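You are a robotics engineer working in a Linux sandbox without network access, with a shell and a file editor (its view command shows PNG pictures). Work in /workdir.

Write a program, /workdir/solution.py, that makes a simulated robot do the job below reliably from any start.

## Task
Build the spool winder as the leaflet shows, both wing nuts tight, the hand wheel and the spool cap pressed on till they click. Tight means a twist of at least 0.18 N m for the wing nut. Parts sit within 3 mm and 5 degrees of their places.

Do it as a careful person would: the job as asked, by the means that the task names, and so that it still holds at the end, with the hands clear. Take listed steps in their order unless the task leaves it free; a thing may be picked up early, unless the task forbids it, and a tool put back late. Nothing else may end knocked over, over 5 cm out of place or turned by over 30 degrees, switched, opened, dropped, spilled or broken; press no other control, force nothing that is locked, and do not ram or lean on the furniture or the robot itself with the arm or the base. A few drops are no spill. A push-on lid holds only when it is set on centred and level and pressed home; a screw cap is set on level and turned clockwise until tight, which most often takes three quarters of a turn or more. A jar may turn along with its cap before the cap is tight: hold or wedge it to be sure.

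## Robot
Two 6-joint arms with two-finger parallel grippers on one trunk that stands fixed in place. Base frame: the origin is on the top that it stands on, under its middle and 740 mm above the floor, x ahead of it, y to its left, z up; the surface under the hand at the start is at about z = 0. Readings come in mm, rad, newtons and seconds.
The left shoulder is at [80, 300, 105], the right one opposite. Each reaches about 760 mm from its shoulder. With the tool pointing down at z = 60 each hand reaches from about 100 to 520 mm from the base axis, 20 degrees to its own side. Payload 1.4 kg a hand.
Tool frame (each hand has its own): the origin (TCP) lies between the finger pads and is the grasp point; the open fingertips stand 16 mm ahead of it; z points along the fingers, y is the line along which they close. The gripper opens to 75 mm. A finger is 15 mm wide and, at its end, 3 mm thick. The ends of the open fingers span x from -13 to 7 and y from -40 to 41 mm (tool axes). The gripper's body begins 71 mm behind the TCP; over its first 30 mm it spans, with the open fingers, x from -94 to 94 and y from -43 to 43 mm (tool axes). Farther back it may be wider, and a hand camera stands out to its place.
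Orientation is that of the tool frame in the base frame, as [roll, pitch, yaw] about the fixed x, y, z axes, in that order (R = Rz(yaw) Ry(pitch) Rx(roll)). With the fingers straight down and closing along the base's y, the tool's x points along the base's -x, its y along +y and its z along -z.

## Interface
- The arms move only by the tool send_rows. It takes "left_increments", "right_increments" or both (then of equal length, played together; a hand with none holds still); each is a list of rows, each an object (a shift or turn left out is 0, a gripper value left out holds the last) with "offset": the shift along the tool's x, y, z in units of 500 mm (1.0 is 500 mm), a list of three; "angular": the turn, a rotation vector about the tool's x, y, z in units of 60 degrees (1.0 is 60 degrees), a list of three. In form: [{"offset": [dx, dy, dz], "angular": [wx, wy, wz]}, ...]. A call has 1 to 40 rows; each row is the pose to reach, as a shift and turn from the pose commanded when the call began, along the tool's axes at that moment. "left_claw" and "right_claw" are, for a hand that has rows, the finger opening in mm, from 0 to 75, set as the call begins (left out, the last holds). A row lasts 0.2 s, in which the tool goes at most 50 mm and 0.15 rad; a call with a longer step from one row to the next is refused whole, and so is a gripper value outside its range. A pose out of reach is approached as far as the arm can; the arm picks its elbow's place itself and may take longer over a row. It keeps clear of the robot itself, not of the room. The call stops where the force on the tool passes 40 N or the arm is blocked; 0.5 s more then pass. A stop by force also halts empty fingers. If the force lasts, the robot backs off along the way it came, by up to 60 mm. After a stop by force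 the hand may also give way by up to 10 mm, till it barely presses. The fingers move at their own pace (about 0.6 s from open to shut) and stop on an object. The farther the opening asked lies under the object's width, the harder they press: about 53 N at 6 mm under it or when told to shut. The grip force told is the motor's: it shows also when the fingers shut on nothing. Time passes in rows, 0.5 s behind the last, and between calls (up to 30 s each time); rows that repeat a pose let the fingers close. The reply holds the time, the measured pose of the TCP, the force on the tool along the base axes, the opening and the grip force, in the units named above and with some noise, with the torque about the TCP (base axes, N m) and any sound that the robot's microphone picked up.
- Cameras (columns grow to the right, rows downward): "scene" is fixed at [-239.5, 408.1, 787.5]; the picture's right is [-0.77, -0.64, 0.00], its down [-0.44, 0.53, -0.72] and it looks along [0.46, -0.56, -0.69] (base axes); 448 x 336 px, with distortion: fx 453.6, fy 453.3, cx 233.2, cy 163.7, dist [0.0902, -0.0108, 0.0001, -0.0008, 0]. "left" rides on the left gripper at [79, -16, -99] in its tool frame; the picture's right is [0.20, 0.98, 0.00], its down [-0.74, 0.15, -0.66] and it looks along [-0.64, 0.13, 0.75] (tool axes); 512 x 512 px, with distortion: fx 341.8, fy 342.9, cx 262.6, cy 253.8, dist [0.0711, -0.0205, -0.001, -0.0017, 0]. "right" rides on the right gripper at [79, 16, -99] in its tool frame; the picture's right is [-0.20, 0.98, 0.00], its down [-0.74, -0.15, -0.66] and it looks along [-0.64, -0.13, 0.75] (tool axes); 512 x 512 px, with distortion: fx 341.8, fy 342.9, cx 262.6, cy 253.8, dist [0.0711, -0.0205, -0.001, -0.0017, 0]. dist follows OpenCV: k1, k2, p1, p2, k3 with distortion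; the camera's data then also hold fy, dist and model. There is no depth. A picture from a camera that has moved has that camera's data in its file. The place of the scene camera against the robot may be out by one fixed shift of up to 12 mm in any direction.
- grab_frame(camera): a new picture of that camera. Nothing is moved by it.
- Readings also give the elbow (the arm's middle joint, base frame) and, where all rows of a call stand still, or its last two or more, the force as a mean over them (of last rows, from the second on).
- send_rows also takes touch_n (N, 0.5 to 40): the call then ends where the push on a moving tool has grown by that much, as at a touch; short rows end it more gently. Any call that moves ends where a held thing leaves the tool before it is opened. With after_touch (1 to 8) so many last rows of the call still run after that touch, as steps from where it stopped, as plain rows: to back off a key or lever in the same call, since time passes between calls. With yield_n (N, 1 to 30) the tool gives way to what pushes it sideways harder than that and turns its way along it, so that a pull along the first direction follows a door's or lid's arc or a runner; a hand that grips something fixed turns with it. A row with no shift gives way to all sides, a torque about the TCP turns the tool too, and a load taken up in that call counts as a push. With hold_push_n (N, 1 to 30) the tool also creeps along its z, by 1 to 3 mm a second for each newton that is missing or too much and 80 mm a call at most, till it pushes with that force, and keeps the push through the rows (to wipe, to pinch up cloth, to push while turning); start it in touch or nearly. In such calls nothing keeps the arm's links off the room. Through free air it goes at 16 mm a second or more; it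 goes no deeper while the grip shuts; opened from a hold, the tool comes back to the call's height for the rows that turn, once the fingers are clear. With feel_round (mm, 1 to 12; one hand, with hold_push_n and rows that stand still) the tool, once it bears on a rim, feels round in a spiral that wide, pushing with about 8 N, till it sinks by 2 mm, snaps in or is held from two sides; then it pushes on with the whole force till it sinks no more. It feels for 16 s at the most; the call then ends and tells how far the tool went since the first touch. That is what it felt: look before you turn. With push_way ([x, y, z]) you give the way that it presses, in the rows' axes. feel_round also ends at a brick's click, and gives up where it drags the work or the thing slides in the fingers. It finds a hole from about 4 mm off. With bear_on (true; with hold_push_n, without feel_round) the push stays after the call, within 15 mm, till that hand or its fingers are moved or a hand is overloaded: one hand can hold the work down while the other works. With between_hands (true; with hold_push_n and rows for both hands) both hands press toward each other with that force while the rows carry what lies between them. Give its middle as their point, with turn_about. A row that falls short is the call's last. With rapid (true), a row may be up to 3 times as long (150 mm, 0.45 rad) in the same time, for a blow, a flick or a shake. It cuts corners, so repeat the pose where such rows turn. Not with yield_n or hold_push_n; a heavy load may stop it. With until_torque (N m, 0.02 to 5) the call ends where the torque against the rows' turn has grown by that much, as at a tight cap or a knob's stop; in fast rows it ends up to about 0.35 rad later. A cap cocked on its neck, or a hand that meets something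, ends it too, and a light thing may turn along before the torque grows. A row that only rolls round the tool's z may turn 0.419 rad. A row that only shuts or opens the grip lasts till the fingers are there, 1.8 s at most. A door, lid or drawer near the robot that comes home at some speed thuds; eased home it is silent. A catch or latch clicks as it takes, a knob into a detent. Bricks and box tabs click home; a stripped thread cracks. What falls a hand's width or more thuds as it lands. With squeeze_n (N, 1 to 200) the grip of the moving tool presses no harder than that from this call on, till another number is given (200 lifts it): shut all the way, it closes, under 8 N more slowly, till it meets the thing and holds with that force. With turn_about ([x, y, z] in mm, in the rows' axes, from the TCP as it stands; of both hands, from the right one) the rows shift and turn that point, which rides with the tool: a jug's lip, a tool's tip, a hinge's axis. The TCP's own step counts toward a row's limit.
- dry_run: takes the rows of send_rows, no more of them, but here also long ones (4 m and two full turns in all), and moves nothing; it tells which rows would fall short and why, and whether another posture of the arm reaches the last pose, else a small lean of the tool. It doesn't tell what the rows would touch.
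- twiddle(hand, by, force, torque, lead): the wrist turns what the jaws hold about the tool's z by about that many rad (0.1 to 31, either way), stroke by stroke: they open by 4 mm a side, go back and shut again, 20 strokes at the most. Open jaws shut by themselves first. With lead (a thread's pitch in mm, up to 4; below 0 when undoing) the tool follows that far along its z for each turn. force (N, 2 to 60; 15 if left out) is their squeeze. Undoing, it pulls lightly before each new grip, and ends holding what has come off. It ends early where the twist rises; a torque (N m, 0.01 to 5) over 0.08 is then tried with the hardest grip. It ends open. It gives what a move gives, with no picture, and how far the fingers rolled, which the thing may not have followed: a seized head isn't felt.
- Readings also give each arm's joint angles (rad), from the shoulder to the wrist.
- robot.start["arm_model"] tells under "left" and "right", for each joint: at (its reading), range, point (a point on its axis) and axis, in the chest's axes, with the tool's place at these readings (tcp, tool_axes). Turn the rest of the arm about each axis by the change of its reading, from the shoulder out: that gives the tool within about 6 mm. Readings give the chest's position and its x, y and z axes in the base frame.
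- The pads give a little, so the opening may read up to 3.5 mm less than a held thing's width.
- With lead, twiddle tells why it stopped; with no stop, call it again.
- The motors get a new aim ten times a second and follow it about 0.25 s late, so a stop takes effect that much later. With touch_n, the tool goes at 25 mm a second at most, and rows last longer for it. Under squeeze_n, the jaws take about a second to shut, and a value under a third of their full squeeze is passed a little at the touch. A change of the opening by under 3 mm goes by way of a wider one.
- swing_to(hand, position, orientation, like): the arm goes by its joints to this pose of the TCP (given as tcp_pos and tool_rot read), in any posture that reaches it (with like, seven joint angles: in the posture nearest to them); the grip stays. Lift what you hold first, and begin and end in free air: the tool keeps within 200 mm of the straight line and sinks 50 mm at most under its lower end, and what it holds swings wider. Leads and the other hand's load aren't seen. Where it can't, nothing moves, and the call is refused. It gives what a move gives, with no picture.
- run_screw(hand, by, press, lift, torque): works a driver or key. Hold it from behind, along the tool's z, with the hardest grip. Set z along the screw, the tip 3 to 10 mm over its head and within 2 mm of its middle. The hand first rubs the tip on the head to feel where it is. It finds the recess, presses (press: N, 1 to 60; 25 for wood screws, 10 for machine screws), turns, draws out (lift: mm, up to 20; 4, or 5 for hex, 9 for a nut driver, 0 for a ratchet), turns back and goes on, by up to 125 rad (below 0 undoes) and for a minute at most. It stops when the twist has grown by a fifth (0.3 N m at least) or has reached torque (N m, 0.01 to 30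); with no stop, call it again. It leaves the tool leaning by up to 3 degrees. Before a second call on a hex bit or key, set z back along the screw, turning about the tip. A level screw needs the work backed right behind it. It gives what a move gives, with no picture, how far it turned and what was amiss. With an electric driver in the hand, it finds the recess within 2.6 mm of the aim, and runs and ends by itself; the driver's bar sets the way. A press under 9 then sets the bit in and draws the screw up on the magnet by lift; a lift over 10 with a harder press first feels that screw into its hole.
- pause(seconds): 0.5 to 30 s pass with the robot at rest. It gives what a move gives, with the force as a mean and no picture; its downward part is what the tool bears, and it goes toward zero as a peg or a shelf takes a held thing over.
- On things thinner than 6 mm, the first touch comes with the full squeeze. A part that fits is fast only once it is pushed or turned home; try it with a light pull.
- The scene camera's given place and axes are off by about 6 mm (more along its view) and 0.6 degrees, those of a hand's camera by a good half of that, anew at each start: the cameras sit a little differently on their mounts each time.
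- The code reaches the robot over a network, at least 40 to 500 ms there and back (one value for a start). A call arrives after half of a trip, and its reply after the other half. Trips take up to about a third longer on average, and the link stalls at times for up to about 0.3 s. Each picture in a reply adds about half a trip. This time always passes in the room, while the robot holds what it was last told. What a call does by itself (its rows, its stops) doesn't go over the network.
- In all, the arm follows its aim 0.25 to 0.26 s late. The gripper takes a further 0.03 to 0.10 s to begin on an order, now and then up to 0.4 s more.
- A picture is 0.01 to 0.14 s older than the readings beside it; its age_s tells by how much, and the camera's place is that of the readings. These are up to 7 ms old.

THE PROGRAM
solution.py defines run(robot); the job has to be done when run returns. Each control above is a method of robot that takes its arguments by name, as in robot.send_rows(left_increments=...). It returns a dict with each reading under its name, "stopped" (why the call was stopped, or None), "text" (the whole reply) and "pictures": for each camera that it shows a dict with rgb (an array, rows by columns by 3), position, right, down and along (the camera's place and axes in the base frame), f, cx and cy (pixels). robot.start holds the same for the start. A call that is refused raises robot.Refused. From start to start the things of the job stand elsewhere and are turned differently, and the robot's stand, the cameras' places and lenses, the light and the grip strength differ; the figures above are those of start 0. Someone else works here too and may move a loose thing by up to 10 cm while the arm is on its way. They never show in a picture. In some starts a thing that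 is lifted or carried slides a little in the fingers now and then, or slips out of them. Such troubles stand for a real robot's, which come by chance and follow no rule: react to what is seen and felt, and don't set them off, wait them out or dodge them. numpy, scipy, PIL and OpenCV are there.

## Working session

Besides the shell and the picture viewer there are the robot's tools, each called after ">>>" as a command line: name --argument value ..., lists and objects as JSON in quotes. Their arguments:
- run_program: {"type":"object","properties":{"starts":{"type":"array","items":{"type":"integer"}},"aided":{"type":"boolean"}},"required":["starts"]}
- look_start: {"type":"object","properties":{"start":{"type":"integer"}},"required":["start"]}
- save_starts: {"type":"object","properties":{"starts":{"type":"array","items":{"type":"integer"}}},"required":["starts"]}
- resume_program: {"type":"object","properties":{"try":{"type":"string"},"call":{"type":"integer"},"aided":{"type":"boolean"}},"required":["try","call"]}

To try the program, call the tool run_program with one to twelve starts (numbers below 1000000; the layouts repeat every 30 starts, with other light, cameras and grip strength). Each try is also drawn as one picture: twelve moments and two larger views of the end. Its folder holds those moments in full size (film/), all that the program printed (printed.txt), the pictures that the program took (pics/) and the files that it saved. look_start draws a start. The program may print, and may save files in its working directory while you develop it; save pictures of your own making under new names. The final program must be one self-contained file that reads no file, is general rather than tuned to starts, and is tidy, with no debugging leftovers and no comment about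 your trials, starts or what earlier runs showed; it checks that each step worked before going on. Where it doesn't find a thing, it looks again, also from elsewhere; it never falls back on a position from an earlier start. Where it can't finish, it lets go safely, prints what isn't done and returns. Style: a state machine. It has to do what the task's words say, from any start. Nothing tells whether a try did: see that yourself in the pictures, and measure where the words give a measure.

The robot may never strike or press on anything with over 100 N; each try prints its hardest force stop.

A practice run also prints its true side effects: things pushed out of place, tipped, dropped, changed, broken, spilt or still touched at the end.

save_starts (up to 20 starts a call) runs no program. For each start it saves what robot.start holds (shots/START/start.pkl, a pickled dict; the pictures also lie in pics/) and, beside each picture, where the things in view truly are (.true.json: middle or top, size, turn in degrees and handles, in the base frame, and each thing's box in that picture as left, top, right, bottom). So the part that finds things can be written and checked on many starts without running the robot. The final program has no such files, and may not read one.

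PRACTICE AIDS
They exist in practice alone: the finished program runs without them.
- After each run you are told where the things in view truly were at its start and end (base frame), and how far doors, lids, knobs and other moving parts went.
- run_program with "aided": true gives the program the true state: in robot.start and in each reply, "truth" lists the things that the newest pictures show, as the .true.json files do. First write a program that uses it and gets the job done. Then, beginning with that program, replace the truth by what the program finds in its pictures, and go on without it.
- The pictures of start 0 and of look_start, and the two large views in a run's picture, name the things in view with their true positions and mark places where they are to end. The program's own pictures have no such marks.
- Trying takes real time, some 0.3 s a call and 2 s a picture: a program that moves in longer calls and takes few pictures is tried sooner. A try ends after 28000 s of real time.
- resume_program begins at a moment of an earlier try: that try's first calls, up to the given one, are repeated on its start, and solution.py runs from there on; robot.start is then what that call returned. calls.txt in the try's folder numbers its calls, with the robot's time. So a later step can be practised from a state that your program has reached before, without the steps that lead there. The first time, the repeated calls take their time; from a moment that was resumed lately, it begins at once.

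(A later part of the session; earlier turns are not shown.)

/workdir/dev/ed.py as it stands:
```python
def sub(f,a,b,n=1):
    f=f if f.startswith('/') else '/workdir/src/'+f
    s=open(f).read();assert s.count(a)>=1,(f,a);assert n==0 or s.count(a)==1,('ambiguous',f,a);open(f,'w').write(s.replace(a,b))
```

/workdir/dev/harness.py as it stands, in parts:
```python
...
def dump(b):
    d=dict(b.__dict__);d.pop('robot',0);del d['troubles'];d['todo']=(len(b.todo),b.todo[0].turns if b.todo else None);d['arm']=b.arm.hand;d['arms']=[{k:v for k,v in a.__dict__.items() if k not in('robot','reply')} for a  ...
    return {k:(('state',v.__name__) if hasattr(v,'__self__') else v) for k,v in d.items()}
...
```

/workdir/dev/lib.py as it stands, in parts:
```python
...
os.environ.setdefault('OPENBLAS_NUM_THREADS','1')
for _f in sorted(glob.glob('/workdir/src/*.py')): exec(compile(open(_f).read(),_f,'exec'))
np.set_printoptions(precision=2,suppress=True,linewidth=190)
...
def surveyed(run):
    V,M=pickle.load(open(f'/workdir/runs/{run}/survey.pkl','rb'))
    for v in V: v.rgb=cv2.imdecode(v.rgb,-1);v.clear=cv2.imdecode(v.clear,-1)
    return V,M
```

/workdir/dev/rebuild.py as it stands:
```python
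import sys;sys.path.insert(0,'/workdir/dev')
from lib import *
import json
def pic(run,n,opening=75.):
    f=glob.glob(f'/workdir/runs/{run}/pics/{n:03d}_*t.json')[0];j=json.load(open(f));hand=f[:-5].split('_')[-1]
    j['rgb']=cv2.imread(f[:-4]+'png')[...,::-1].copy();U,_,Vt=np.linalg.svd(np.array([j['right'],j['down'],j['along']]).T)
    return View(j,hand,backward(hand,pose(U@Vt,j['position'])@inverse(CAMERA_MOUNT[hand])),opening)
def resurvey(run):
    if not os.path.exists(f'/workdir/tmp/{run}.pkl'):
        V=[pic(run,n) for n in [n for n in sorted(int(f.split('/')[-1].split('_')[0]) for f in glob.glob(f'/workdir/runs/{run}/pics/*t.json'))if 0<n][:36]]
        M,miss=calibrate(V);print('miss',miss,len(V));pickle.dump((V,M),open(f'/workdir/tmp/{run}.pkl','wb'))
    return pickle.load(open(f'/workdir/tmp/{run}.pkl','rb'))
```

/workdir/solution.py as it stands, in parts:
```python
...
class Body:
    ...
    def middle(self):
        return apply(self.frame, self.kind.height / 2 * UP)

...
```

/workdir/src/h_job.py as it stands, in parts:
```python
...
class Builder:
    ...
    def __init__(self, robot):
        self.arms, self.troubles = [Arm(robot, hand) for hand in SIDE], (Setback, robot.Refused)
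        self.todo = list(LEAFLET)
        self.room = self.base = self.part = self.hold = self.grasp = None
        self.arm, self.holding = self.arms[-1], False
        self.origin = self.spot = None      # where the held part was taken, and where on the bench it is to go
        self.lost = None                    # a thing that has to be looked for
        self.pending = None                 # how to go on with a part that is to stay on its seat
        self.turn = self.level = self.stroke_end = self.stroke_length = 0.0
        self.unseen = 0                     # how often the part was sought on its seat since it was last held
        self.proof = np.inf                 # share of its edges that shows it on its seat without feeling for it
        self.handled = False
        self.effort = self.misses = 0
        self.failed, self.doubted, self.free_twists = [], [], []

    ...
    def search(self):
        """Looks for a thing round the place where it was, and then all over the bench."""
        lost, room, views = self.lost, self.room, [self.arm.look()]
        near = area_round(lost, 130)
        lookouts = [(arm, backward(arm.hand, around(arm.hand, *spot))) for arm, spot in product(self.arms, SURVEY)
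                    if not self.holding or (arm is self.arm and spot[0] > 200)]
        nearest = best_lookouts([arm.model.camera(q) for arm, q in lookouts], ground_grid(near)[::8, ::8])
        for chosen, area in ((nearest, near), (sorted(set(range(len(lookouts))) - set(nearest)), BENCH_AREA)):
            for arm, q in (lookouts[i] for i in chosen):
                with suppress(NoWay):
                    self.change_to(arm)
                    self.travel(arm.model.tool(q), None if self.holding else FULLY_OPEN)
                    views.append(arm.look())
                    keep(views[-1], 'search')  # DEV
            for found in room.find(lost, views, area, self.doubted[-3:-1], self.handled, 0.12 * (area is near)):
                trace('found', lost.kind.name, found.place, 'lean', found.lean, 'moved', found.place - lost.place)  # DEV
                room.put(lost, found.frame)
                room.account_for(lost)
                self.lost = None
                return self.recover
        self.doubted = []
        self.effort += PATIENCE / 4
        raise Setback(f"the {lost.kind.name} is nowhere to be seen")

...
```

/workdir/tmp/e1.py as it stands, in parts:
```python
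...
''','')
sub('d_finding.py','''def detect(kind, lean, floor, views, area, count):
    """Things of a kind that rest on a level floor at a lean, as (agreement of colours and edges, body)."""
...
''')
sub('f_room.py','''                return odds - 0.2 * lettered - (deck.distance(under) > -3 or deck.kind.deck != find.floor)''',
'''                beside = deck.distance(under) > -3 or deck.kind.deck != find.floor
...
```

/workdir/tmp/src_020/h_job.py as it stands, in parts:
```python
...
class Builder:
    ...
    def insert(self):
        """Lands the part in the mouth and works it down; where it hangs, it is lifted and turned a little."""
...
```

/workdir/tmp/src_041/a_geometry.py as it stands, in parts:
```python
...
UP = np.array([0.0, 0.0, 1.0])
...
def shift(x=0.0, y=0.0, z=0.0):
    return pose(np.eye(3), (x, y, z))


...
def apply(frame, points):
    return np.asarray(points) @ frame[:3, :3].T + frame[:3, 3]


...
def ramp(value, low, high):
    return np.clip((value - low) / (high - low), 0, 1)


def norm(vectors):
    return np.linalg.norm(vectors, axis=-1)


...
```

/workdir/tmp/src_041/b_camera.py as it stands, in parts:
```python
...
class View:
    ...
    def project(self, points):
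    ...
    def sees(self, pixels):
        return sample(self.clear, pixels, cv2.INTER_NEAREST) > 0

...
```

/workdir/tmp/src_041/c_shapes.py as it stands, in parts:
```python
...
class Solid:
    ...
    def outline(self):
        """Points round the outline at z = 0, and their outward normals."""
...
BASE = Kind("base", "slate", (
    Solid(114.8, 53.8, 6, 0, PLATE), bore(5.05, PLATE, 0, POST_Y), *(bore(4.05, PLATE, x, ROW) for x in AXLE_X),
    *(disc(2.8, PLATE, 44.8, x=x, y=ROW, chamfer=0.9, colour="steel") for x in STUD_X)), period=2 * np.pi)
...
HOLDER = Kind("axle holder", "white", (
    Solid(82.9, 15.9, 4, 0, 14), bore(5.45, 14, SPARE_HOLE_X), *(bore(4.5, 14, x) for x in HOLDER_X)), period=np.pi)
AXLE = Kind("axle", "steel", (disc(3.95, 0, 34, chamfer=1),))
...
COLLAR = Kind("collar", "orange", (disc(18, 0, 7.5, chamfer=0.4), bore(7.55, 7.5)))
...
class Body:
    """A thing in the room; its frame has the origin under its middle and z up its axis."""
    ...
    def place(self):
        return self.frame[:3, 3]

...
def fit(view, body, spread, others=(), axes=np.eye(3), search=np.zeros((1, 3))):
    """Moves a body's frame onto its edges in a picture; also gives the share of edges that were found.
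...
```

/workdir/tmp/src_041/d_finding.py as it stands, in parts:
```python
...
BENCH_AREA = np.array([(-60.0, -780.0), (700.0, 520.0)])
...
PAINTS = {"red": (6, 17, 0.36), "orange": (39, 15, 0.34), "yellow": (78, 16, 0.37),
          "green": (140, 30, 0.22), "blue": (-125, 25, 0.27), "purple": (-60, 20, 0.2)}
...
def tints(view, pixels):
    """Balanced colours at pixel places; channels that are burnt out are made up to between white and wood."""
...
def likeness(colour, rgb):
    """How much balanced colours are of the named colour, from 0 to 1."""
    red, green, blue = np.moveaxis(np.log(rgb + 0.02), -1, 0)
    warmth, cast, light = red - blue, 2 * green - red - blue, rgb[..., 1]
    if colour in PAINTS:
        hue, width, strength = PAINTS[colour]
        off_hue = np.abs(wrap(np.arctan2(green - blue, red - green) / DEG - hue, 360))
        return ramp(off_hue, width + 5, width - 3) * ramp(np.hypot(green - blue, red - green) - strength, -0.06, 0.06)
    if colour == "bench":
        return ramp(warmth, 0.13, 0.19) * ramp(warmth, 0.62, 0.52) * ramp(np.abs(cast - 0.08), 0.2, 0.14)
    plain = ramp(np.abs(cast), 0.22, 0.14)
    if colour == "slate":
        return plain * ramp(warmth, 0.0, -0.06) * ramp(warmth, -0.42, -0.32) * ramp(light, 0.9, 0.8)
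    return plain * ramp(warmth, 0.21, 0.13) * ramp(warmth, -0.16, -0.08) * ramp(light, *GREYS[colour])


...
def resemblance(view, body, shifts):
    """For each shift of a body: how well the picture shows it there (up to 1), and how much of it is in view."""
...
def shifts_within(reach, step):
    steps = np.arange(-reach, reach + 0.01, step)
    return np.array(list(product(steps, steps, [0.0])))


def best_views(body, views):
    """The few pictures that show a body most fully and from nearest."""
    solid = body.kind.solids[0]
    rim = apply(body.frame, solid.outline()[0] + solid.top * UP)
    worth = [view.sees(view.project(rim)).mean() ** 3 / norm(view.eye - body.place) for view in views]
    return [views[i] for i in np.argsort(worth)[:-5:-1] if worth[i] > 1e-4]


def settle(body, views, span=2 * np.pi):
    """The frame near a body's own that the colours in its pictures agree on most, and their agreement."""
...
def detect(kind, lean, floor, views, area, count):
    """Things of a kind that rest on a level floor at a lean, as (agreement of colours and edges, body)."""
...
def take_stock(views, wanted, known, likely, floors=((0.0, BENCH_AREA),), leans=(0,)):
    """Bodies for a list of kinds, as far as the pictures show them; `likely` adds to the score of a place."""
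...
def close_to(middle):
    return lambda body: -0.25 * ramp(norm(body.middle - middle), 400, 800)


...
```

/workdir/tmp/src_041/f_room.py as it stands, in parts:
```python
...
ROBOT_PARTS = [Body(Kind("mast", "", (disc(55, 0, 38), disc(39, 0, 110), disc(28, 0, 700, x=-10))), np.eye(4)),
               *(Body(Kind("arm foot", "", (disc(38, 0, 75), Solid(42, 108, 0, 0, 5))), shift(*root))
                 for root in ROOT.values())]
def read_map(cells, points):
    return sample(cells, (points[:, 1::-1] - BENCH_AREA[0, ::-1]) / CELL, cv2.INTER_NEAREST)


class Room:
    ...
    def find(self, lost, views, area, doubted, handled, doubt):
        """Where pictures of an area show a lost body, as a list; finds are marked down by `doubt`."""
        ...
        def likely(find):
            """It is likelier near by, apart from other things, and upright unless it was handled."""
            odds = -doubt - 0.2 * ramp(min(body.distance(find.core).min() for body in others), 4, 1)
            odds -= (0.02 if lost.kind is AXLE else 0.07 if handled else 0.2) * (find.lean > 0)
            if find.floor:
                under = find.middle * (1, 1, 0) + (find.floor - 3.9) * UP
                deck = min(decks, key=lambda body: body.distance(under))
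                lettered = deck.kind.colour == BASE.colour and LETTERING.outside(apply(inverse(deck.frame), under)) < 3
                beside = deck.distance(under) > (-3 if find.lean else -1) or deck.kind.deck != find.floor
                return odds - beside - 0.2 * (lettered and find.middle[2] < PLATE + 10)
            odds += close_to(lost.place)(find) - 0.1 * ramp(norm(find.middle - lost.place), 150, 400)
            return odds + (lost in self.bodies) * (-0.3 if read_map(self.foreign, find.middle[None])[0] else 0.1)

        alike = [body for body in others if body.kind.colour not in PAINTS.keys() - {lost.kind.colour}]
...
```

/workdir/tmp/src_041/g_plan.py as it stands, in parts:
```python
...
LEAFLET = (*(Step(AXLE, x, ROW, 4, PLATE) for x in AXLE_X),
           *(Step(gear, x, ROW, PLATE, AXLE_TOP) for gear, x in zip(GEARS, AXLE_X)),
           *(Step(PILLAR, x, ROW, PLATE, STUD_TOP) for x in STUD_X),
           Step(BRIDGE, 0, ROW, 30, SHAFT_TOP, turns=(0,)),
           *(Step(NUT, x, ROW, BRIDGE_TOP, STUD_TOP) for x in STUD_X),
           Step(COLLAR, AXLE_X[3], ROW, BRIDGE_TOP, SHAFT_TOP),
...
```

```bash
cd /workdir; cat > tmp/r2.py <<'E'
import sys;sys.path.insert(0,'/workdir/dev')
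from rebuild import *
runs=sorted(d.split('/')[-1] for d in glob.glob('runs/041_start*')+glob.glob('runs/037_start*'))[::-1]
for run in runs[int(sys.argv[1])::2]:
    t=time.time();V,M=resurvey(run)
    B=take_stock(V,[BASE,HOLDER],ROBOT_PARTS,close_to((300,-150,0)))
    base=[b for b in B if b.kind is BASE][0]
    B+=take_stock(V,[s.kind for s in LEAFLET if s.kind is not AXLE],ROBOT_PARTS+B,close_to(base.place))
    pickle.dump([(b.kind.name,b.frame,b.score,getattr(b,'rival',0)) for b in B],open(f'tmp/st_{run}.pkl','wb'))
    print(run[9:],len(B),' '.join('%s:%d/%d'%(b.kind.name.split()[-1][:4],100*b.score,100*getattr(b,'rival',0)) for b in sorted(B,key=lambda b:b.kind.name)),round(time.time()-t),flush=True)
E
cp -r src tmp/src_tmp; sed 's#/workdir/src#/workdir/tmp/src_041#' dev/lib.py > /dev/null
(timeout 400 python3 tmp/r2.py 0 > tmp/o1 2>&1 &) ; sleep 1
cat > tmp/r3.py <<'E'
import sys;sys.path.insert(0,'/workdir/dev')
from rebuild import *
for run,p in (('041_start23013',(501.5,-519)),('041_start30026',(530,-639.5))):
    V,M=resurvey(run);b=Body(COLLAR,shift(*p,0))
    print(run,settle(b,V)[1])
    for v in best_views(b,V):
        s,iv=resemblance(v,b,np.zeros((1,3)))
        ring=apply(b.frame,COLLAR.solids[0].outline()[0]*0.7+7.5*UP);px=v.project(ring);c=np.median(tints(v,px[v.sees(px)]),0)
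        px=v.project(apply(b.frame,COLLAR.solids[0].outline()[0]*1.8));g=np.median(tints(v,px[v.sees(px)]),0)
        def hs(c):
            r,g,bl=np.log(c+.02);return round(np.degrees(np.arctan2(g-bl,r-g))),round(float(np.hypot(g-bl,r-g)),2)
        print('  ',s,iv,round(norm(v.eye-b.place)),c,hs(c),g,hs(g),round(fit(v,b,(3,3,0,0,0,.05),search=shifts_within(2,.5))[1],2))
E
python3 tmp/r3.py; cat tmp/o1; (timeout 400 python3 tmp/r2.py 1 > tmp/o2 2>&1 &); sed -n 85,200p src/b_camera.py; grep -n "^def fit" -A75 src/c_shapes.py | head -150
```

```text
041_start23013 0.27656894387982756
   [0.29] [1.] 339 [0.97 0.81 0.71] (34, 0.22) [0.9  0.85 0.74] (70, 0.15) 0.86
   [0.25] [1.] 380 [0.97 0.83 0.75] (35, 0.18) [0.89 0.84 0.73] (69, 0.15) 0.85
   [0.24] [1.] 478 [0.99 0.88 0.81] (38, 0.14) [0.94 0.89 0.78] (69, 0.14) 0.81
   [0.3] [0.97] 335 [0.99 0.81 0.71] (33, 0.24) [0.9  0.85 0.74] (65, 0.15) 0.9
041_start30026 0.27900141797521777
   [0.29] [0.71] 425 [1.05 0.99 1.  ] (-9, 0.06) [0.9  0.86 0.78] (68, 0.11) 0.97
   [0.31] [1.] 476 [0.91 0.76 0.71] (22, 0.19) [0.8  0.76 0.68] (65, 0.12) 0.99
   [0.27] [0.98] 568 [0.86 0.74 0.69] (22, 0.17) [0.83 0.8  0.72] (72, 0.12) 0.85
   [0.28] [0.54] 474 [1.09 1.03 1.06] (-25, 0.06) [0.92 0.89 0.81] (70, 0.09) 1.0
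    steps = np.arange(-reach, reach + 0.01, 0.5)
    peaks = slope[:, 1:-1] * (slope[:, 1:-1] >= np.maximum(slope[:, :-2], slope[:, 2:]))
    best = np.argmax(peaks * (1 - 0.4 * (steps / reach) ** 2), 1)
    before, peak, after = (slope[np.arange(len(best)), best + i] for i in range(3))
    fraction = np.clip(0.5 * (before - after) / np.minimum(before - 2 * peak + after, -1e-6), -1, 1)
    return steps[best] + 0.5 * fraction, peaks[np.arange(len(best)), best]


def edge_normals(view, points, tangents):
    pixels = view.project(points)
    return pixels, unit(view.project(points + 0.05 * tangents) - pixels)[:, ::-1] * (-1, 1)


# ---------------------------------------------------------------- self-calibration

# Spread of the unknowns of one arm: joint offsets, camera mount, foot of the arm.
MODEL_SPREAD = np.array([0.04] * 6 + [2.4, 2.4, 4.5, 0.004, 0.004, 0.004] + [12, 3, 3, 0.02, 0.02, 1e-6])
PLAY_SPREAD = np.array([2.3, 0.7, 0.7, 2.0, 1.5, 1.5]) * 1e-3


class ArmModel:
    """Maps motor angles to where the tool and its camera really are, and back."""

    def __init__(self, hand, errors=np.zeros(len(MODEL_SPREAD)), gain=None):
        self.hand, self.errors, self.gain = hand, errors, gain
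        self.camera_mount = CAMERA_MOUNT[hand] @ twist(errors[6:12])
        self.foot = shift(*ROOT[hand]) @ twist(errors[12:]) @ shift(*-ROOT[hand])

    def tool(self, q):
        return self.foot @ forward(self.hand, q + self.errors[:6] + sag(self.hand, q))

    def camera(self, q):
        return self.tool(q) @ self.camera_mount

    def joints(self, tool):
        q = backward(self.hand, inverse(self.foot) @ tool)
        return None if q is None else q - self.errors[:6] - sag(self.hand, q - self.errors[:6])


def bench_gain(views):
    """Channel gains that give the bench, which fills most pictures, its usual colour."""
    pixels = np.concatenate([view.rgb[:200:4, ::4].reshape(-1, 3) for view in views]) + 1.0
    wood = pixels[pixels[:, 0] > 1.15 * pixels[:, 2]]
    return (BENCH_COLOUR / np.median(wood, 0)).astype(np.float32)


def finger_evidence(views):
    """Normal equations for the camera mount, from the outline of the open fingers."""
    view = views[0]
    image = np.mean([v.rgb for v in views], 0, dtype=np.float32)
    points, tangents = [], []
    for side, (start, end, count) in product((1, -1), FINGER_EDGES):
        start, end = (np.array([start, end]) + (0, view.opening / 2, 0)) * (1, side, 1)
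        points.extend(start + (end - start) * (i + 0.5) / count for i in range(count))
        tangents.extend([unit(end - start)] * count)

    def seen_as(errors):
        return view.camera @ inverse(CAMERA_MOUNT[view.hand] @ twist(errors))

    errors = np.zeros(6)
    for reach in (32, 24, 12, 5, 3, 2):
        frame = seen_as(errors)
        pixels, normals = edge_normals(view, apply(frame, points), tangents @ frame[:3, :3].T)
        offset, _ = find_edges(image, pixels, normals, reach)
        slopes = np.array([((view.project(apply(seen_as(errors + 1e-5 * e), points)) - pixels) * normals).sum(1)
                           for e in np.eye(6)]) / 1e-5
        weight = 1 / (1 + (4 * offset / reach) ** 2) / 0.6 ** 2
        matrix, vector = (slopes * weight) @ slopes.T, slopes @ (weight * (offset + errors @ slopes))
        errors = np.linalg.solve(matrix + np.diag(MODEL_SPREAD[6:12] ** -2), vector)
    return matrix, vector


def grain_features(view):
    """Keypoints of the wood grain: places on the bench, camera rays and descriptors."""
    half = 260
    corner = view.eye[:2] + 200 * view.camera[:2, 2] - half
    coarse = np.arange(1.5, 2 * half, 4)
    ground = np.dstack(np.meshgrid(corner[0] + coarse, corner[1] + coarse, 0.0))
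    size = (2 * half, 2 * half)
    pixels = cv2.resize(view.project(ground).astype(np.float32), size)
    near = cv2.resize(norm(ground - view.eye), size) < 2 * view.eye[2]
    colours = view.colours()
    tint = -np.diff(np.log(cv2.GaussianBlur(colours, (0, 0), 1.2) / BENCH_COLOUR + 0.02), axis=2)
    wood = sample(view.clear * (norm(tint) < 0.14), pixels, cv2.INTER_NEAREST) * near
    wood = cv2.erode(wood, np.ones((5, 5), np.uint8))
    grey = np.log(sample(colours.mean(2), pixels) + 0.02) * wood
    mean = cv2.GaussianBlur(grey, (0, 0), 8) / (cv2.GaussianBlur(wood.astype(np.float32), (0, 0), 8) + 1e-4)
    grain = np.clip(128 + 1200 * (grey - mean) * wood, 0, 255).astype(np.uint8)
    inner = cv2.erode(wood, np.ones((11, 11), np.uint8))
    x, y, width, height = cv2.boundingRect(wood)
    if min(width, height) < 30:
        return None
    detector = cv2.SIFT_create(1000, sigma=2.0, enable_precise_upscale=True)
    keys, descriptors = detector.detectAndCompute(grain[y:y + height, x:x + width], inner[y:y + height, x:x + width])
    if len(keys) < 20:
        return None
    places = corner + (x, y) + np.array([key.pt for key in keys])
    return places, apply(inverse(view.camera), np.c_[places, np.zeros(len(places))]), descriptors


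def grain_matches(first, second):
    """Pairs of camera rays that meet the same spot of the bench."""
    (places_a, rays_a, looks_a), (places_b, rays_b, looks_b) = first, second
    if norm(places_a.mean(0) - places_b.mean(0)) > 380:
        return None
    a, b = places_a.astype(np.float32), places_b.astype(np.float32)
    near = (a * a).sum(1)[:, None] + (b * b).sum(1) - 2 * a @ b.T < 110 ** 2
    unlike = 2 * 512 ** 2 - 2 * (looks_a @ looks_b.T) * near
    rows, partner = np.arange(len(a)), unlike.argmin(1)
    best = unlike[rows, partner]
    unlike[rows, partner] = np.inf
    good = np.flatnonzero((best < 0.6 * unlike.min(1)) & (best < 1e5))
    if len(good) < 12:
        return None
    mapping, agree = cv2.findHomography(a[good], b[partner[good]], cv2.RANSAC, 1.5, maxIters=300)
    if mapping is None or agree.sum() < 12:
268:def fit(view, body, spread, others=(), axes=np.eye(3), search=np.zeros((1, 3))):
269-    """Moves a body's frame onto its edges in a picture; also gives the share of edges that were found.
270-
271-    It first takes the best of the shifts in `search`; `spread` tells how far it may then
272-    shift along, and turn about, each of the given axes.
273-    """
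274-    image = view.light()
275-    middle = apply(body.frame, min(body.kind.height / 2, 15) * UP)
276-    about = pose(axes, middle)
277-    stiffness = np.maximum(spread, 1e-6) ** -2.0
278-    start, change, moved, share = np.zeros(6), np.zeros(6), body, 0.0
279-    for reach in (0, 3, 2, 2):
280-        points, tangents = moved.edges(view.eye)
281-        seen = visible(view, points, moved, others)
282-        if seen.sum() < 8:
283-            return body.frame, 0.0
284-        points = points[seen]
285-        pixels, normals = edge_normals(view, points, tangents[seen])
286-        push = ((view.project(points + 0.01 * np.eye(3)[:, None]) - pixels) * normals).sum(2).T / 0.01
287-        slopes = np.hstack([push @ axes, np.cross(points - middle, push) @ axes])
288-        if reach:
289-            offset, contrast = find_edges(image, pixels, normals, reach)
290-            trust = ramp(contrast, 0, 0.2) ** 2 / (1 + (2 * offset / reach) ** 2) ** 2
291-            change += np.linalg.solve((slopes.T * trust) @ slopes + np.diag(stiffness),
292-                                      slopes.T @ (trust * offset) - stiffness * change)
293-            share = np.mean((np.abs(offset) < 1.0) & (contrast > 0.08))
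294-        else:
295-            offsets = search @ slopes[:, :3].T
296-            far = np.ceil(np.abs(offsets).max()) + 1
297-            profiles = np.tanh(edge_profiles(image, pixels, normals, far) / 0.4)
298-            support = profiles[np.arange(len(points)), np.round(2 * (offsets + far) + 1).astype(int)].mean(1)
299-            start[:3] = search[np.argmax(support * (1 - 0.01 * norm(search)))]
300-        moved = Body(body.kind, about @ twist(start + change) @ inverse(about) @ body.frame)
301-    return moved.frame, share
302-
303-
304:def fit_held(view, body, resting, odds):
305-    """Like fit, for a body in the fingers; it is taken to have slid or swung there if that is better by `odds`."""
306-    axes = rz(yaw_of(view.tool @ pose(rz(np.pi / 2))) - np.pi / 2)
307-    spread = np.array([1, 0.4, 0.1 if resting else 0.4, 0.003, 0.006, 0.05 * (body.kind in (BRIDGE, WHEEL))])
308-    pads, search = pose(axes, apply(view.tool, 10 * UP)), np.outer(np.arange(-5, 5.1, 0.5), (1, 0, 0))
309-    still = fit(view, body, spread, axes=axes, search=search)
310-    spread[4] = 0.04
311-    if not resting:
312-        spread[[0, 2]], search = (0.3, 2), np.outer(np.arange(1, -np.clip(body.kind.height / 2.5, 5, 15), -0.5), UP)
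313-    swung = max((fit(view, Body(body.kind, pads @ pose(ry(angle)) @ inverse(pads) @ body.frame), spread,
314-                     axes=axes, search=search) for angle in np.array([0, -5, 5, -10, 10, -15, 15]) * DEG),
315-                key=lambda result: result[1])
316-    return swung if swung[1] > still[1] + odds else still
317-
318-
319-def track(view, body, pivot, others):
320-    """Like fit, for a large flat body that may also have slid a little or turned about a pivot."""
321-    spread = (2, 2, 0.4, 0.001, 0.001, 0.01)
322-    best = fit(view, body, spread, others, search=shifts_within(3, 0.5))
323-    for turn in sorted(np.arange(-12, 12.1, 1.5) * DEG, key=abs):
324-        if best[1] < 0.6:
325-            turned = body.turned(turn, pivot)
326-            turned.frame, _ = fit(view, turned, spread, others, search=shifts_within(10, 1))
327-            best = max(best, fit(view, turned, spread, others), key=lambda result: result[1])
328-    return best
329-
330-
331-def joined(whole, kind, seat):
332-    """The kind that results when a part is added at a seat; what can turn is taken as a blurred disc."""
333-    solids = []
334-    for solid in kind.solids:
335-        if solid.bore and not solid.top:
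336-            continue
337-        if kind is not BRIDGE and not solid.corner:
338-            solid = disc(norm(solid.outline()[0]).max(), solid.bottom, solid.top, crisp=False)
339-        x, y, z = apply(seat, (solid.x, solid.y, 0))
340-        solids.append(replace(solid, x=x, y=y, bottom=solid.bottom + z, top=solid.top + z,
341-                              colour=solid.colour or kind.colour))
342-    return replace(whole, solids=whole.solids + tuple(solids))
343-
344-
```

```bash
cd /workdir; sleep 150; cat tmp/o1 tmp/o2
```

```text
miss 0.2516743811614564 36
31018 17 hold:93/26 base:101/10 brid:100/0 coll:88/12 gear:75/0 post:92/18 roll:102/13 whee:74/0 idle:86/15 pill:77/16 pill:72/16 idle:92/0 gear:66/0 spoo:104/0 cap:80/0 nut:76/35 nut:52/35 56
miss 0.3428657172589299 36
29005 17 hold:97/23 base:90/0 brid:91/0 coll:100/12 gear:59/0 post:89/22 roll:102/14 whee:78/0 idle:86/18 pill:86/15 pill:70/15 idle:88/0 gear:58/3 spoo:105/0 cap:64/4 nut:63/30 nut:49/30 45
miss 0.2826388639116968 36
27013 17 hold:97/24 base:99/8 brid:80/0 coll:109/11 gear:79/0 post:81/20 roll:103/13 whee:49/0 idle:93/0 pill:103/12 pill:73/12 idle:82/6 gear:64/0 spoo:106/0 cap:57/14 nut:71/25 nut:70/25 40
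30026 16 hold:64/20 base:104/10 brid:94/0 gear:77/0 post:80/18 roll:92/15 whee:76/0 idle:85/0 pill:92/14 pill:71/14 idle:86/2 gear:60/0 spoo:94/0 cap:63/1 nut:55/22 nut:40/22 42
miss 0.24497703106627547 36
28012 17 hold:89/17 base:100/0 brid:77/0 coll:105/0 gear:73/0 post:89/24 roll:76/11 whee:79/0 idle:91/13 pill:89/16 pill:87/16 idle:86/0 gear:69/1 spoo:86/0 cap:81/7 nut:63/24 nut:58/24 49
miss 0.29314568560397464 36
26019 17 hold:92/16 base:100/0 brid:86/0 coll:57/11 gear:77/0 post:76/19 roll:84/18 whee:81/0 idle:93/15 pill:95/14 pill:79/14 idle:83/7 gear:68/0 spoo:108/0 cap:83/2 nut:63/30 nut:59/30 48
```

```bash
cd /workdir; grep -n "BENCH_COLOUR =" src/*.py; sed -n 480,640p src/h_job.py; cat tmp/o1 tmp/o2 | grep -v miss
```

```text
src/b_camera.py:14:BENCH_COLOUR = np.array([0.80, 0.74, 0.625], np.float32)
        self.base.kind = joined(self.base.kind, step.kind, step.frame(self.turn))
        self.base.frame = upright(*self.base.place[:2], 0, yaw_of(self.base.frame))
        self.todo.pop(0)
        self.effort, self.misses, self.failed, self.doubted, self.pending, self.handled = 0, 0, [], [], None, False
        self.setbacks = 0  # DEV
        return self.choose

    # ------------------------------------------------------------ wing nuts

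    def start_thread(self):
        """Gives the nut its first stroke, and lets go if it is seen to sit on its stud both before and after."""
        arm, step, first = self.arm, self.step, self.turn + BACK_TURN
        arm.play(arm.shake(arm.bearing_down(arm.q, 3), 0.7))
        if self.on_stud(step.mouth - 0.4):
            self.level, self.pending = step.z + THREAD, self.straddle
            self.screw_to(first - FIRST_STROKE, 3.5)
            self.ease_off(3)
            if self.on_stud(step.mouth - 0.75):
                self.turn = yaw_of(self.on_base())
                self.let_go()
                return self.straddle
            self.screw_to(first, 0)
        self.pending, self.misses = None, self.misses + 1
        raise Setback("the wing nut is beside its stud")

    def straddle(self):
        """Brings the open fingers down round the nut, in a posture that suits the strokes."""
        arms = sorted(self.arms, key=lambda arm: arm is not self.arm)
        move = Planner(self.room, arms, self.part, self.failed).winding(self.base.frame @ self.step.frame(0))
        if not move.arm:
            raise Setback("there is no room to turn the wing nut")
        self.change_to(move.arm)
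        self.failed.append(move.way[0] @ move.grasp)
        start, self.stroke_end = (yaw_of(inverse(self.base.frame) @ move.way[i]) for i in (0, -1))
        self.grasp, self.stroke_length, self.free_twists = move.grasp, (start - self.stroke_end) % (2 * np.pi), [0.05]
        self.shift_grasp(np.ceil((self.stroke_end + 0.06 - self.turn) / self.stroke_length))
        trace('straddle', move.arm.hand, round(move.cost, 1), 'tilt', round(np.degrees(np.arcsin(-self.grasp[2, 0]))), round(self.turn / DEG), round(self.stroke_end / DEG), 'length', round(self.stroke_length / DEG))  # DEV
        self.travel(self.over_seat(self.level + 25), PAST_WINGS)
        self.see_base(self.arm.look(), self.part)
        self.arm.go(self.over_seat(self.level + NUT_LIFT), 10)
        return self.regrip

    def regrip(self):
        """Looks whether the nut is as far down as reckoned, and takes hold of it again."""
        seen, _ = self.find_on_seat(self.level, 2)
        trace('regrip seen %.2f reckoned %.2f' % (seen - self.step.z, self.level - self.step.z), self.on_base()[:3, 3] - (self.step.x, self.step.y, self.level))  # DEV
        self.level = max(np.clip(self.level, seen - 2, seen + 1.2), self.step.z)
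        if norm(self.on_base()[:3, 3] - (self.step.x, self.step.y, self.level + 1)) > 1.8:
            self.arm.go(self.over_seat(self.level + NUT_LIFT))
        self.take_hold()
        return self.wind

    def wind(self):
        """Turns the nut briskly, to the end of the stroke or till it is half a turn from its seat."""
        free = 2 * np.pi * ((self.level - self.step.z) / PITCH - 0.5)
        if free > 0.3:
            self.screw_to(max(self.turn - free, self.stroke_end), 2.5)
            self.free_twists.append(self.arm.twist)
            trace('   wound', self.on_base()[:3, 3] - self.step.frame(0)[:3, 3], self.arm.twist)  # DEV
        return self.tighten if self.turn > self.stroke_end else self.reach_back

    def tighten(self):
        """Turns on by small steps till the nut holds back, bearing down the harder the more the base turns along."""
        arm, base, stud = self.arm, replace(self.base), apply(self.base.frame, (self.step.x, self.step.y, 0))
        force, twists, slip, tight = HOLD_DOWN, [0.0], 0.0, False
        arm.play([arm.bearing_down(arm.q, share * force) for share in (0.25, 0.5, 0.75, 1)])
        while self.turn > self.stroke_end and not tight:
            self.screw_to(max(self.turn - (4 if twists[-1] > SNUG else 9) * DEG, self.stroke_end), force)
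            twists.append(arm.twist - np.median(self.free_twists))
            if twists[-1] > SNUG:
                frame, share = track(arm.look(), base, stud, self.room.others(self.base))
                base.frame = frame if share > 0.45 else base.frame
                slip = wrap(yaw_of(self.base.frame) - yaw_of(base.frame))
                force = max(force, HOLD_DOWN + 10 * ramp(slip, 2 * DEG, 7 * DEG))
                trace('      slip %.1f twist %.2f share %.2f z %.1f' % (slip / DEG, twists[-1], share, self.height() - self.step.z))  # DEV
            tight = np.mean(twists[-2:]) > TIGHT - 0.08 * ramp(slip, 8 * DEG, 16 * DEG)
        trace('   tighten to %.0f' % (self.turn / DEG), 'level %.2f' % (self.level - self.step.z), np.array(twists[1:]))  # DEV
        self.ease_off(force)
        if slip > 2 * DEG:
            self.base.frame, self.turn, self.stroke_end = base.frame, self.turn + slip, self.stroke_end + slip
        if not tight:
            return self.reach_back
        print(f"The wing nut holds against {np.mean(twists[-2:]):.2f} N m.")
        self.pending = self.revisit
        return self.release

    def reach_back(self):
        """Opens past the wings and goes back for the next stroke."""
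        arm = self.arm
        arm.set_fingers(PAST_WINGS)
        self.holding, back = False, self.stroke(self.turn, self.turn + self.stroke_length, lift=3)
        self.shift_grasp(1)
        arm.play(back + arm.shake(arm.joints(self.over_seat(self.level + NUT_LIFT)), rows=6))
        return self.regrip

    # ------------------------------------------------------------ setbacks and the end

    def recover(self):
        """Gets the hand into the open after a setback and decides where to go on."""
        if self.room is None:
            return self.survey
        arm = self.arm
        if self.holding and self.pending:
            self.holding, self.turn = False, yaw_of(self.on_base())
        if self.holding and not self.has_part():
            self.note_fall()
        if arm.tool[2, 3] < TRAVEL_LEVEL:
            with suppress(NoWay):
                arm.play([arm.q])
            if self.part and not self.holding:
                self.let_go()
            arm.lift(45, 4)
        self.rise()
        if self.pending and self.unseen >= 3:
            self.pending, self.lost = None, self.part
            self.room.put(self.part, self.part.frame)
        if self.lost:
            return self.search
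        return self.pending or (self.try_again if self.holding else self.choose)

    def note_fall(self):
        """Guesses where a part that slipped has got to: on to its seat, back into the holder, or on the bench."""
        part, way = self.part, (self.arm.tool - self.origin)[:3, 3] * (1, 1, 0)
        self.holding, self.proof = False, np.inf
        if norm(self.on_base()[:2, 3] - (self.step.x, self.step.y)) < 6:
            self.pending = self.revisit
            return
        self.room.put(part, self.origin)
        if part.kind is not AXLE or norm(way) > 25:
            part.frame, self.lost = shift(*0.8 * way) @ self.origin, part

    def try_again(self):
        """Takes the held part to its seat once more, unless that keeps failing."""
        planner = Planner(self.room, self.arms, self.part, self.failed)
        move = planner.carrying(self.arm, self.hold, self.grasp, self.ways_to_seat())
        if self.spot is not None or move.cost > 80 or self.misses >= MISSES:
            return self.put_aside
        self.turn = yaw_of(inverse(self.base.frame) @ move.way[0])
        return self.carry

    def put_aside(self):
        """Chooses a place on the bench for the held part, so that its step can begin afresh."""
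        planner = Planner(self.room, self.arms, self.part, self.failed)
        ways = sum(planner.spots(Body(self.part.kind, self.origin).lean, self.arm.tool[:3, 3])[:20], [])
        move = planner.carrying(self.arm, self.hold, self.grasp, ways)
        self.spot, self.todo[0] = move.way[-1] if move.arm else self.origin, LEAFLET[-len(self.todo)]
        return self.carry

    def give_up(self):
        """Puts down what the hand still holds, and ends."""
        with suppress(*self.troubles):
            self.recover()
            if self.holding:
                self.put_aside()
                if self.carry() == self.set_down:
                    self.set_down()
        return self.finish()

    def finish(self):
        if self.room:
            with suppress(*self.troubles):
31018 17 hold:93/26 base:101/10 brid:100/0 coll:88/12 gear:75/0 post:92/18 roll:102/13 whee:74/0 idle:86/15 pill:77/16 pill:72/16 idle:92/0 gear:66/0 spoo:104/0 cap:80/0 nut:76/35 nut:52/35 56
29005 17 hold:97/23 base:90/0 brid:91/0 coll:100/12 gear:59/0 post:89/22 roll:102/14 whee:78/0 idle:86/18 pill:86/15 pill:70/15 idle:88/0 gear:58/3 spoo:105/0 cap:64/4 nut:63/30 nut:49/30 45
27013 17 hold:97/24 base:99/8 brid:80/0 coll:109/11 gear:79/0 post:81/20 roll:103/13 whee:49/0 idle:93/0 pill:103/12 pill:73/12 idle:82/6 gear:64/0 spoo:106/0 cap:57/14 nut:71/25 nut:70/25 40
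30026 16 hold:64/20 base:104/10 brid:94/0 gear:77/0 post:80/18 roll:92/15 whee:76/0 idle:85/0 pill:92/14 pill:71/14 idle:86/2 gear:60/0 spoo:94/0 cap:63/1 nut:55/22 nut:40/22 42
28012 17 hold:89/17 base:100/0 brid:77/0 coll:105/0 gear:73/0 post:89/24 roll:76/11 whee:79/0 idle:91/13 pill:89/16 pill:87/16 idle:86/0 gear:69/1 spoo:86/0 cap:81/7 nut:63/24 nut:58/24 49
26019 17 hold:92/16 base:100/0 brid:86/0 coll:57/11 gear:77/0 post:76/19 roll:84/18 whee:81/0 idle:93/15 pill:95/14 pill:79/14 idle:83/7 gear:68/0 spoo:108/0 cap:83/2 nut:63/30 nut:59/30 48
```

```bash
cd /workdir; grep -n '"orange"' src/*.py; cat > tmp/e42.py <<'E'
import sys;sys.path.insert(0,'/workdir/dev')
from ed import *
sub('d_finding.py','''        hue, width, strength = PAINTS[colour]
''','''        hue, width, strength = PAINTS[colour]
        if colour == "orange":
            sheen = ramp(rgb[..., 2], 0.4, 0.7)     # it makes a flat top pale and pinkish
            hue, strength = hue - 9 * sheen, strength - 0.24 * sheen
''')
sub('h_job.py','''        self.effort = self.misses = 0
''','''        self.effort = self.misses = self.vain_searches = 0
''')
sub('h_job.py','''        """Looks for a thing round the place where it was, and then all over the bench."""''','''        """Looks for a thing round the place where it was, then all over the bench; each time it is less choosy."""''')
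sub('h_job.py','''            for found in room.find(lost, views, area, self.doubted[-3:-1], self.handled, 0.12 * (area is near)):
''','''            doubt = 0.12 * (area is near) - 0.07 * self.vain_searches
            for found in room.find(lost, views, area, self.doubted[-3:-1], self.handled, doubt):
''')
sub('h_job.py','''                self.lost = None
                return self.recover
        self.doubted = []
''','''                self.lost, self.vain_searches = None, 0
                return self.recover
        self.doubted, self.vain_searches = [], self.vain_searches + 1
''')
E
python3 tmp/e42.py
cat > tmp/r4.py <<'E'
import sys;sys.path.insert(0,'/workdir/dev')
from rebuild import *
for run in sys.argv[1:]:
    t=time.time();V,M=resurvey(run) if run[:3] in('037','041') else surveyed(run)
    H=sorted(detect(COLLAR,0,0.,V,BENCH_AREA,12),key=lambda h:-h[0])
    print(run,[(round(float(s),2),*b.place[:2].round().astype(int).tolist()) for s,b in H[:3]],round(time.time()-t),flush=True)
E
python3 tmp/r4.py 041_start23013 041_start30026 041_start26019 041_start31018 041_start29005 020_start26 020_start28 040_start153 040_start176 038_start118 036_start63 033_start56; cat tmp/o1 tmp/o2 | grep -v miss
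```

```text
src/c_shapes.py:112:COLLAR = Kind("collar", "orange", (disc(18, 0, 7.5, chamfer=0.4), bore(7.55, 7.5)))
src/d_finding.py:6:PAINTS = {"red": (6, 17, 0.36), "orange": (39, 15, 0.34), "yellow": (78, 16, 0.37),
041_start23013 [(0.99, 502, -520), (0.19, 350, -740), (0.15, 341, -762)] 1
041_start30026 [(0.57, 531, -642)] 1
041_start26019 [(0.67, 514, -456), (0.19, 278, -702), (0.18, 287, -632)] 1
041_start31018 [(0.88, 596, -340), (0.2, 351, -540), (0.15, 289, -532)] 2
041_start29005 [(1.05, 392, -362), (0.19, 298, -690), (0.16, 288, -713)] 1
020_start26 [(1.01, 530, -644)] 1
020_start28 [(0.91, 596, -341), (0.16, 354, -538), (0.15, 281, -600)] 2
040_start153 [(1.05, 502, -520), (0.15, 350, -740), (0.13, 290, -732)] 2
040_start176 [(0.97, 531, -642)] 1
038_start118 [(0.84, 596, -341), (0.18, 351, -539), (0.14, 288, -531)] 2
036_start63 [(1.06, 502, -520), (0.2, 350, -740), (0.16, 288, -732)] 2
033_start56 [(0.95, 529, -642)] 1
31018 17 hold:93/26 base:101/10 brid:100/0 coll:88/12 gear:75/0 post:92/18 roll:102/13 whee:74/0 idle:86/15 pill:77/16 pill:72/16 idle:92/0 gear:66/0 spoo:104/0 cap:80/0 nut:76/35 nut:52/35 56
29005 17 hold:97/23 base:90/0 brid:91/0 coll:100/12 gear:59/0 post:89/22 roll:102/14 whee:78/0 idle:86/18 pill:86/15 pill:70/15 idle:88/0 gear:58/3 spoo:105/0 cap:64/4 nut:63/30 nut:49/30 45
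27013 17 hold:97/24 base:99/8 brid:80/0 coll:109/11 gear:79/0 post:81/20 roll:103/13 whee:49/0 idle:93/0 pill:103/12 pill:73/12 idle:82/6 gear:64/0 spoo:106/0 cap:57/14 nut:71/25 nut:70/25 40
25028 17 hold:63/19 base:96/10 brid:82/0 coll:109/11 gear:77/0 post:91/14 roll:95/15 whee:82/0 idle:80/0 pill:90/11 pill:60/11 idle:73/0 gear:61/0 spoo:93/0 cap:60/12 nut:70/31 nut:67/31 44
30026 16 hold:64/20 base:104/10 brid:94/0 gear:77/0 post:80/18 roll:92/15 whee:76/0 idle:85/0 pill:92/14 pill:71/14 idle:86/2 gear:60/0 spoo:94/0 cap:63/1 nut:55/22 nut:40/22 42
28012 17 hold:89/17 base:100/0 brid:77/0 coll:105/0 gear:73/0 post:89/24 roll:76/11 whee:79/0 idle:91/13 pill:89/16 pill:87/16 idle:86/0 gear:69/1 spoo:86/0 cap:81/7 nut:63/24 nut:58/24 49
26019 17 hold:92/16 base:100/0 brid:86/0 coll:57/11 gear:77/0 post:76/19 roll:84/18 whee:81/0 idle:93/15 pill:95/14 pill:79/14 idle:83/7 gear:68/0 spoo:108/0 cap:83/2 nut:63/30 nut:59/30 48
24006 17 hold:95/22 base:103/4 brid:100/0 coll:83/0 gear:76/0 post:87/19 roll:106/3 whee:83/6 idle:90/20 pill:89/11 pill:72/11 idle:90/1 gear:68/0 spoo:109/0 cap:83/3 nut:67/15 nut:41/15 50
```

```bash
cd /workdir; cat > tmp/e43.py <<'E'
import sys;sys.path.insert(0,'/workdir/dev')
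from ed import *
sub('f_room.py','''            odds += close_to(lost.place)(find) - 0.1 * ramp(norm(find.middle - lost.place), 150, 400)
            return odds + (lost in self.bodies) * (-0.3 if read_map(self.foreign, find.middle[None])[0] else 0.1)
''','''            if lost in self.bodies:
                odds += -0.3 if read_map(self.foreign, find.middle[None])[0] else 0.1
                odds -= 0.1 * ramp(norm(find.middle - lost.place), 150, 400)
            return odds + close_to(lost.place)(find)
''')
E
python3 tmp/e43.py; python3 dev/build.py; python3 dev/lint.py; diff tmp/sol_041.py solution.py; cp solution.py tmp/sol_042.py; rm -rf tmp/src_tmp; cp -r src tmp/src_042; pkill -f tmp/r2.py
cat > tmp/r2.py <<'E'
import sys;sys.path.insert(0,'/workdir/dev')
from rebuild import *
runs=sorted(d.split('/')[-1] for p in ('041','037','040','039','038') for d in glob.glob(f'runs/{p}_start*'))[::-1]
for run in runs:
    if os.path.exists(f'tmp/st_{run}.pkl'): continue
    t=time.time();V,M=resurvey(run) if run[:3] in('037','041') else surveyed(run)
    B=take_stock(V,[BASE,HOLDER],ROBOT_PARTS,close_to((300,-150,0)))
    base=[b for b in B if b.kind is BASE][0]
    B+=take_stock(V,[s.kind for s in LEAFLET if s.kind is not AXLE],ROBOT_PARTS+B,close_to(base.place))
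    pickle.dump([(b.kind.name,b.frame,b.score,getattr(b,'rival',0)) for b in B],open(f'tmp/st_{run}.pkl','wb'))
    print(run[9:],len(B),' '.join('%s:%d/%d'%(b.kind.name.split()[-1][:4],100*b.score,100*getattr(b,'rival',0)) for b in sorted(B,key=lambda b:b.kind.name)),round(time.time()-t),flush=True)
E
(nohup nice -n 19 timeout 3000 python3 tmp/r2.py > tmp/o3 2>&1 &); df -h /workdir | tail -1
```

```text
2326 lines
unused methods [] unread attrs set()
unused globals ['run']
846a847,849
>         if colour == "orange":
>             sheen = ramp(rgb[..., 2], 0.4, 0.7)     # it makes a flat top pale and pinkish
>             hue, strength = hue - 9 * sheen, strength - 0.24 * sheen
1399,1400c1402,1405
<             odds += close_to(lost.place)(find) - 0.1 * ramp(norm(find.middle - lost.place), 150, 400)
<             return odds + (lost in self.bodies) * (-0.3 if read_map(self.foreign, find.middle[None])[0] else 0.1)
---
>             if lost in self.bodies:
>                 odds += -0.3 if read_map(self.foreign, find.middle[None])[0] else 0.1
>                 odds -= 0.1 * ramp(norm(find.middle - lost.place), 150, 400)
>             return odds + close_to(lost.place)(find)
1738c1743
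<         self.effort = self.misses = 0
---
>         self.effort = self.misses = self.vain_searches = 0
1952c1957
<         """Looks for a thing round the place where it was, and then all over the bench."""
---
>         """Looks for a thing round the place where it was, then all over the bench; each time it is less choosy."""
1964c1969,1970
<             for found in room.find(lost, views, area, self.doubted[-3:-1], self.handled, 0.12 * (area is near)):
---
>             doubt = 0.12 * (area is near) - 0.07 * self.vain_searches
>             for found in room.find(lost, views, area, self.doubted[-3:-1], self.handled, doubt):
1967c1973
<                 self.lost = None
---
>                 self.lost, self.vain_searches = None, 0
1969c1975
<         self.doubted = []
---
>         self.doubted, self.vain_searches = [], self.vain_searches + 1
/dev/vda        252G   28G   54G  35% /
```

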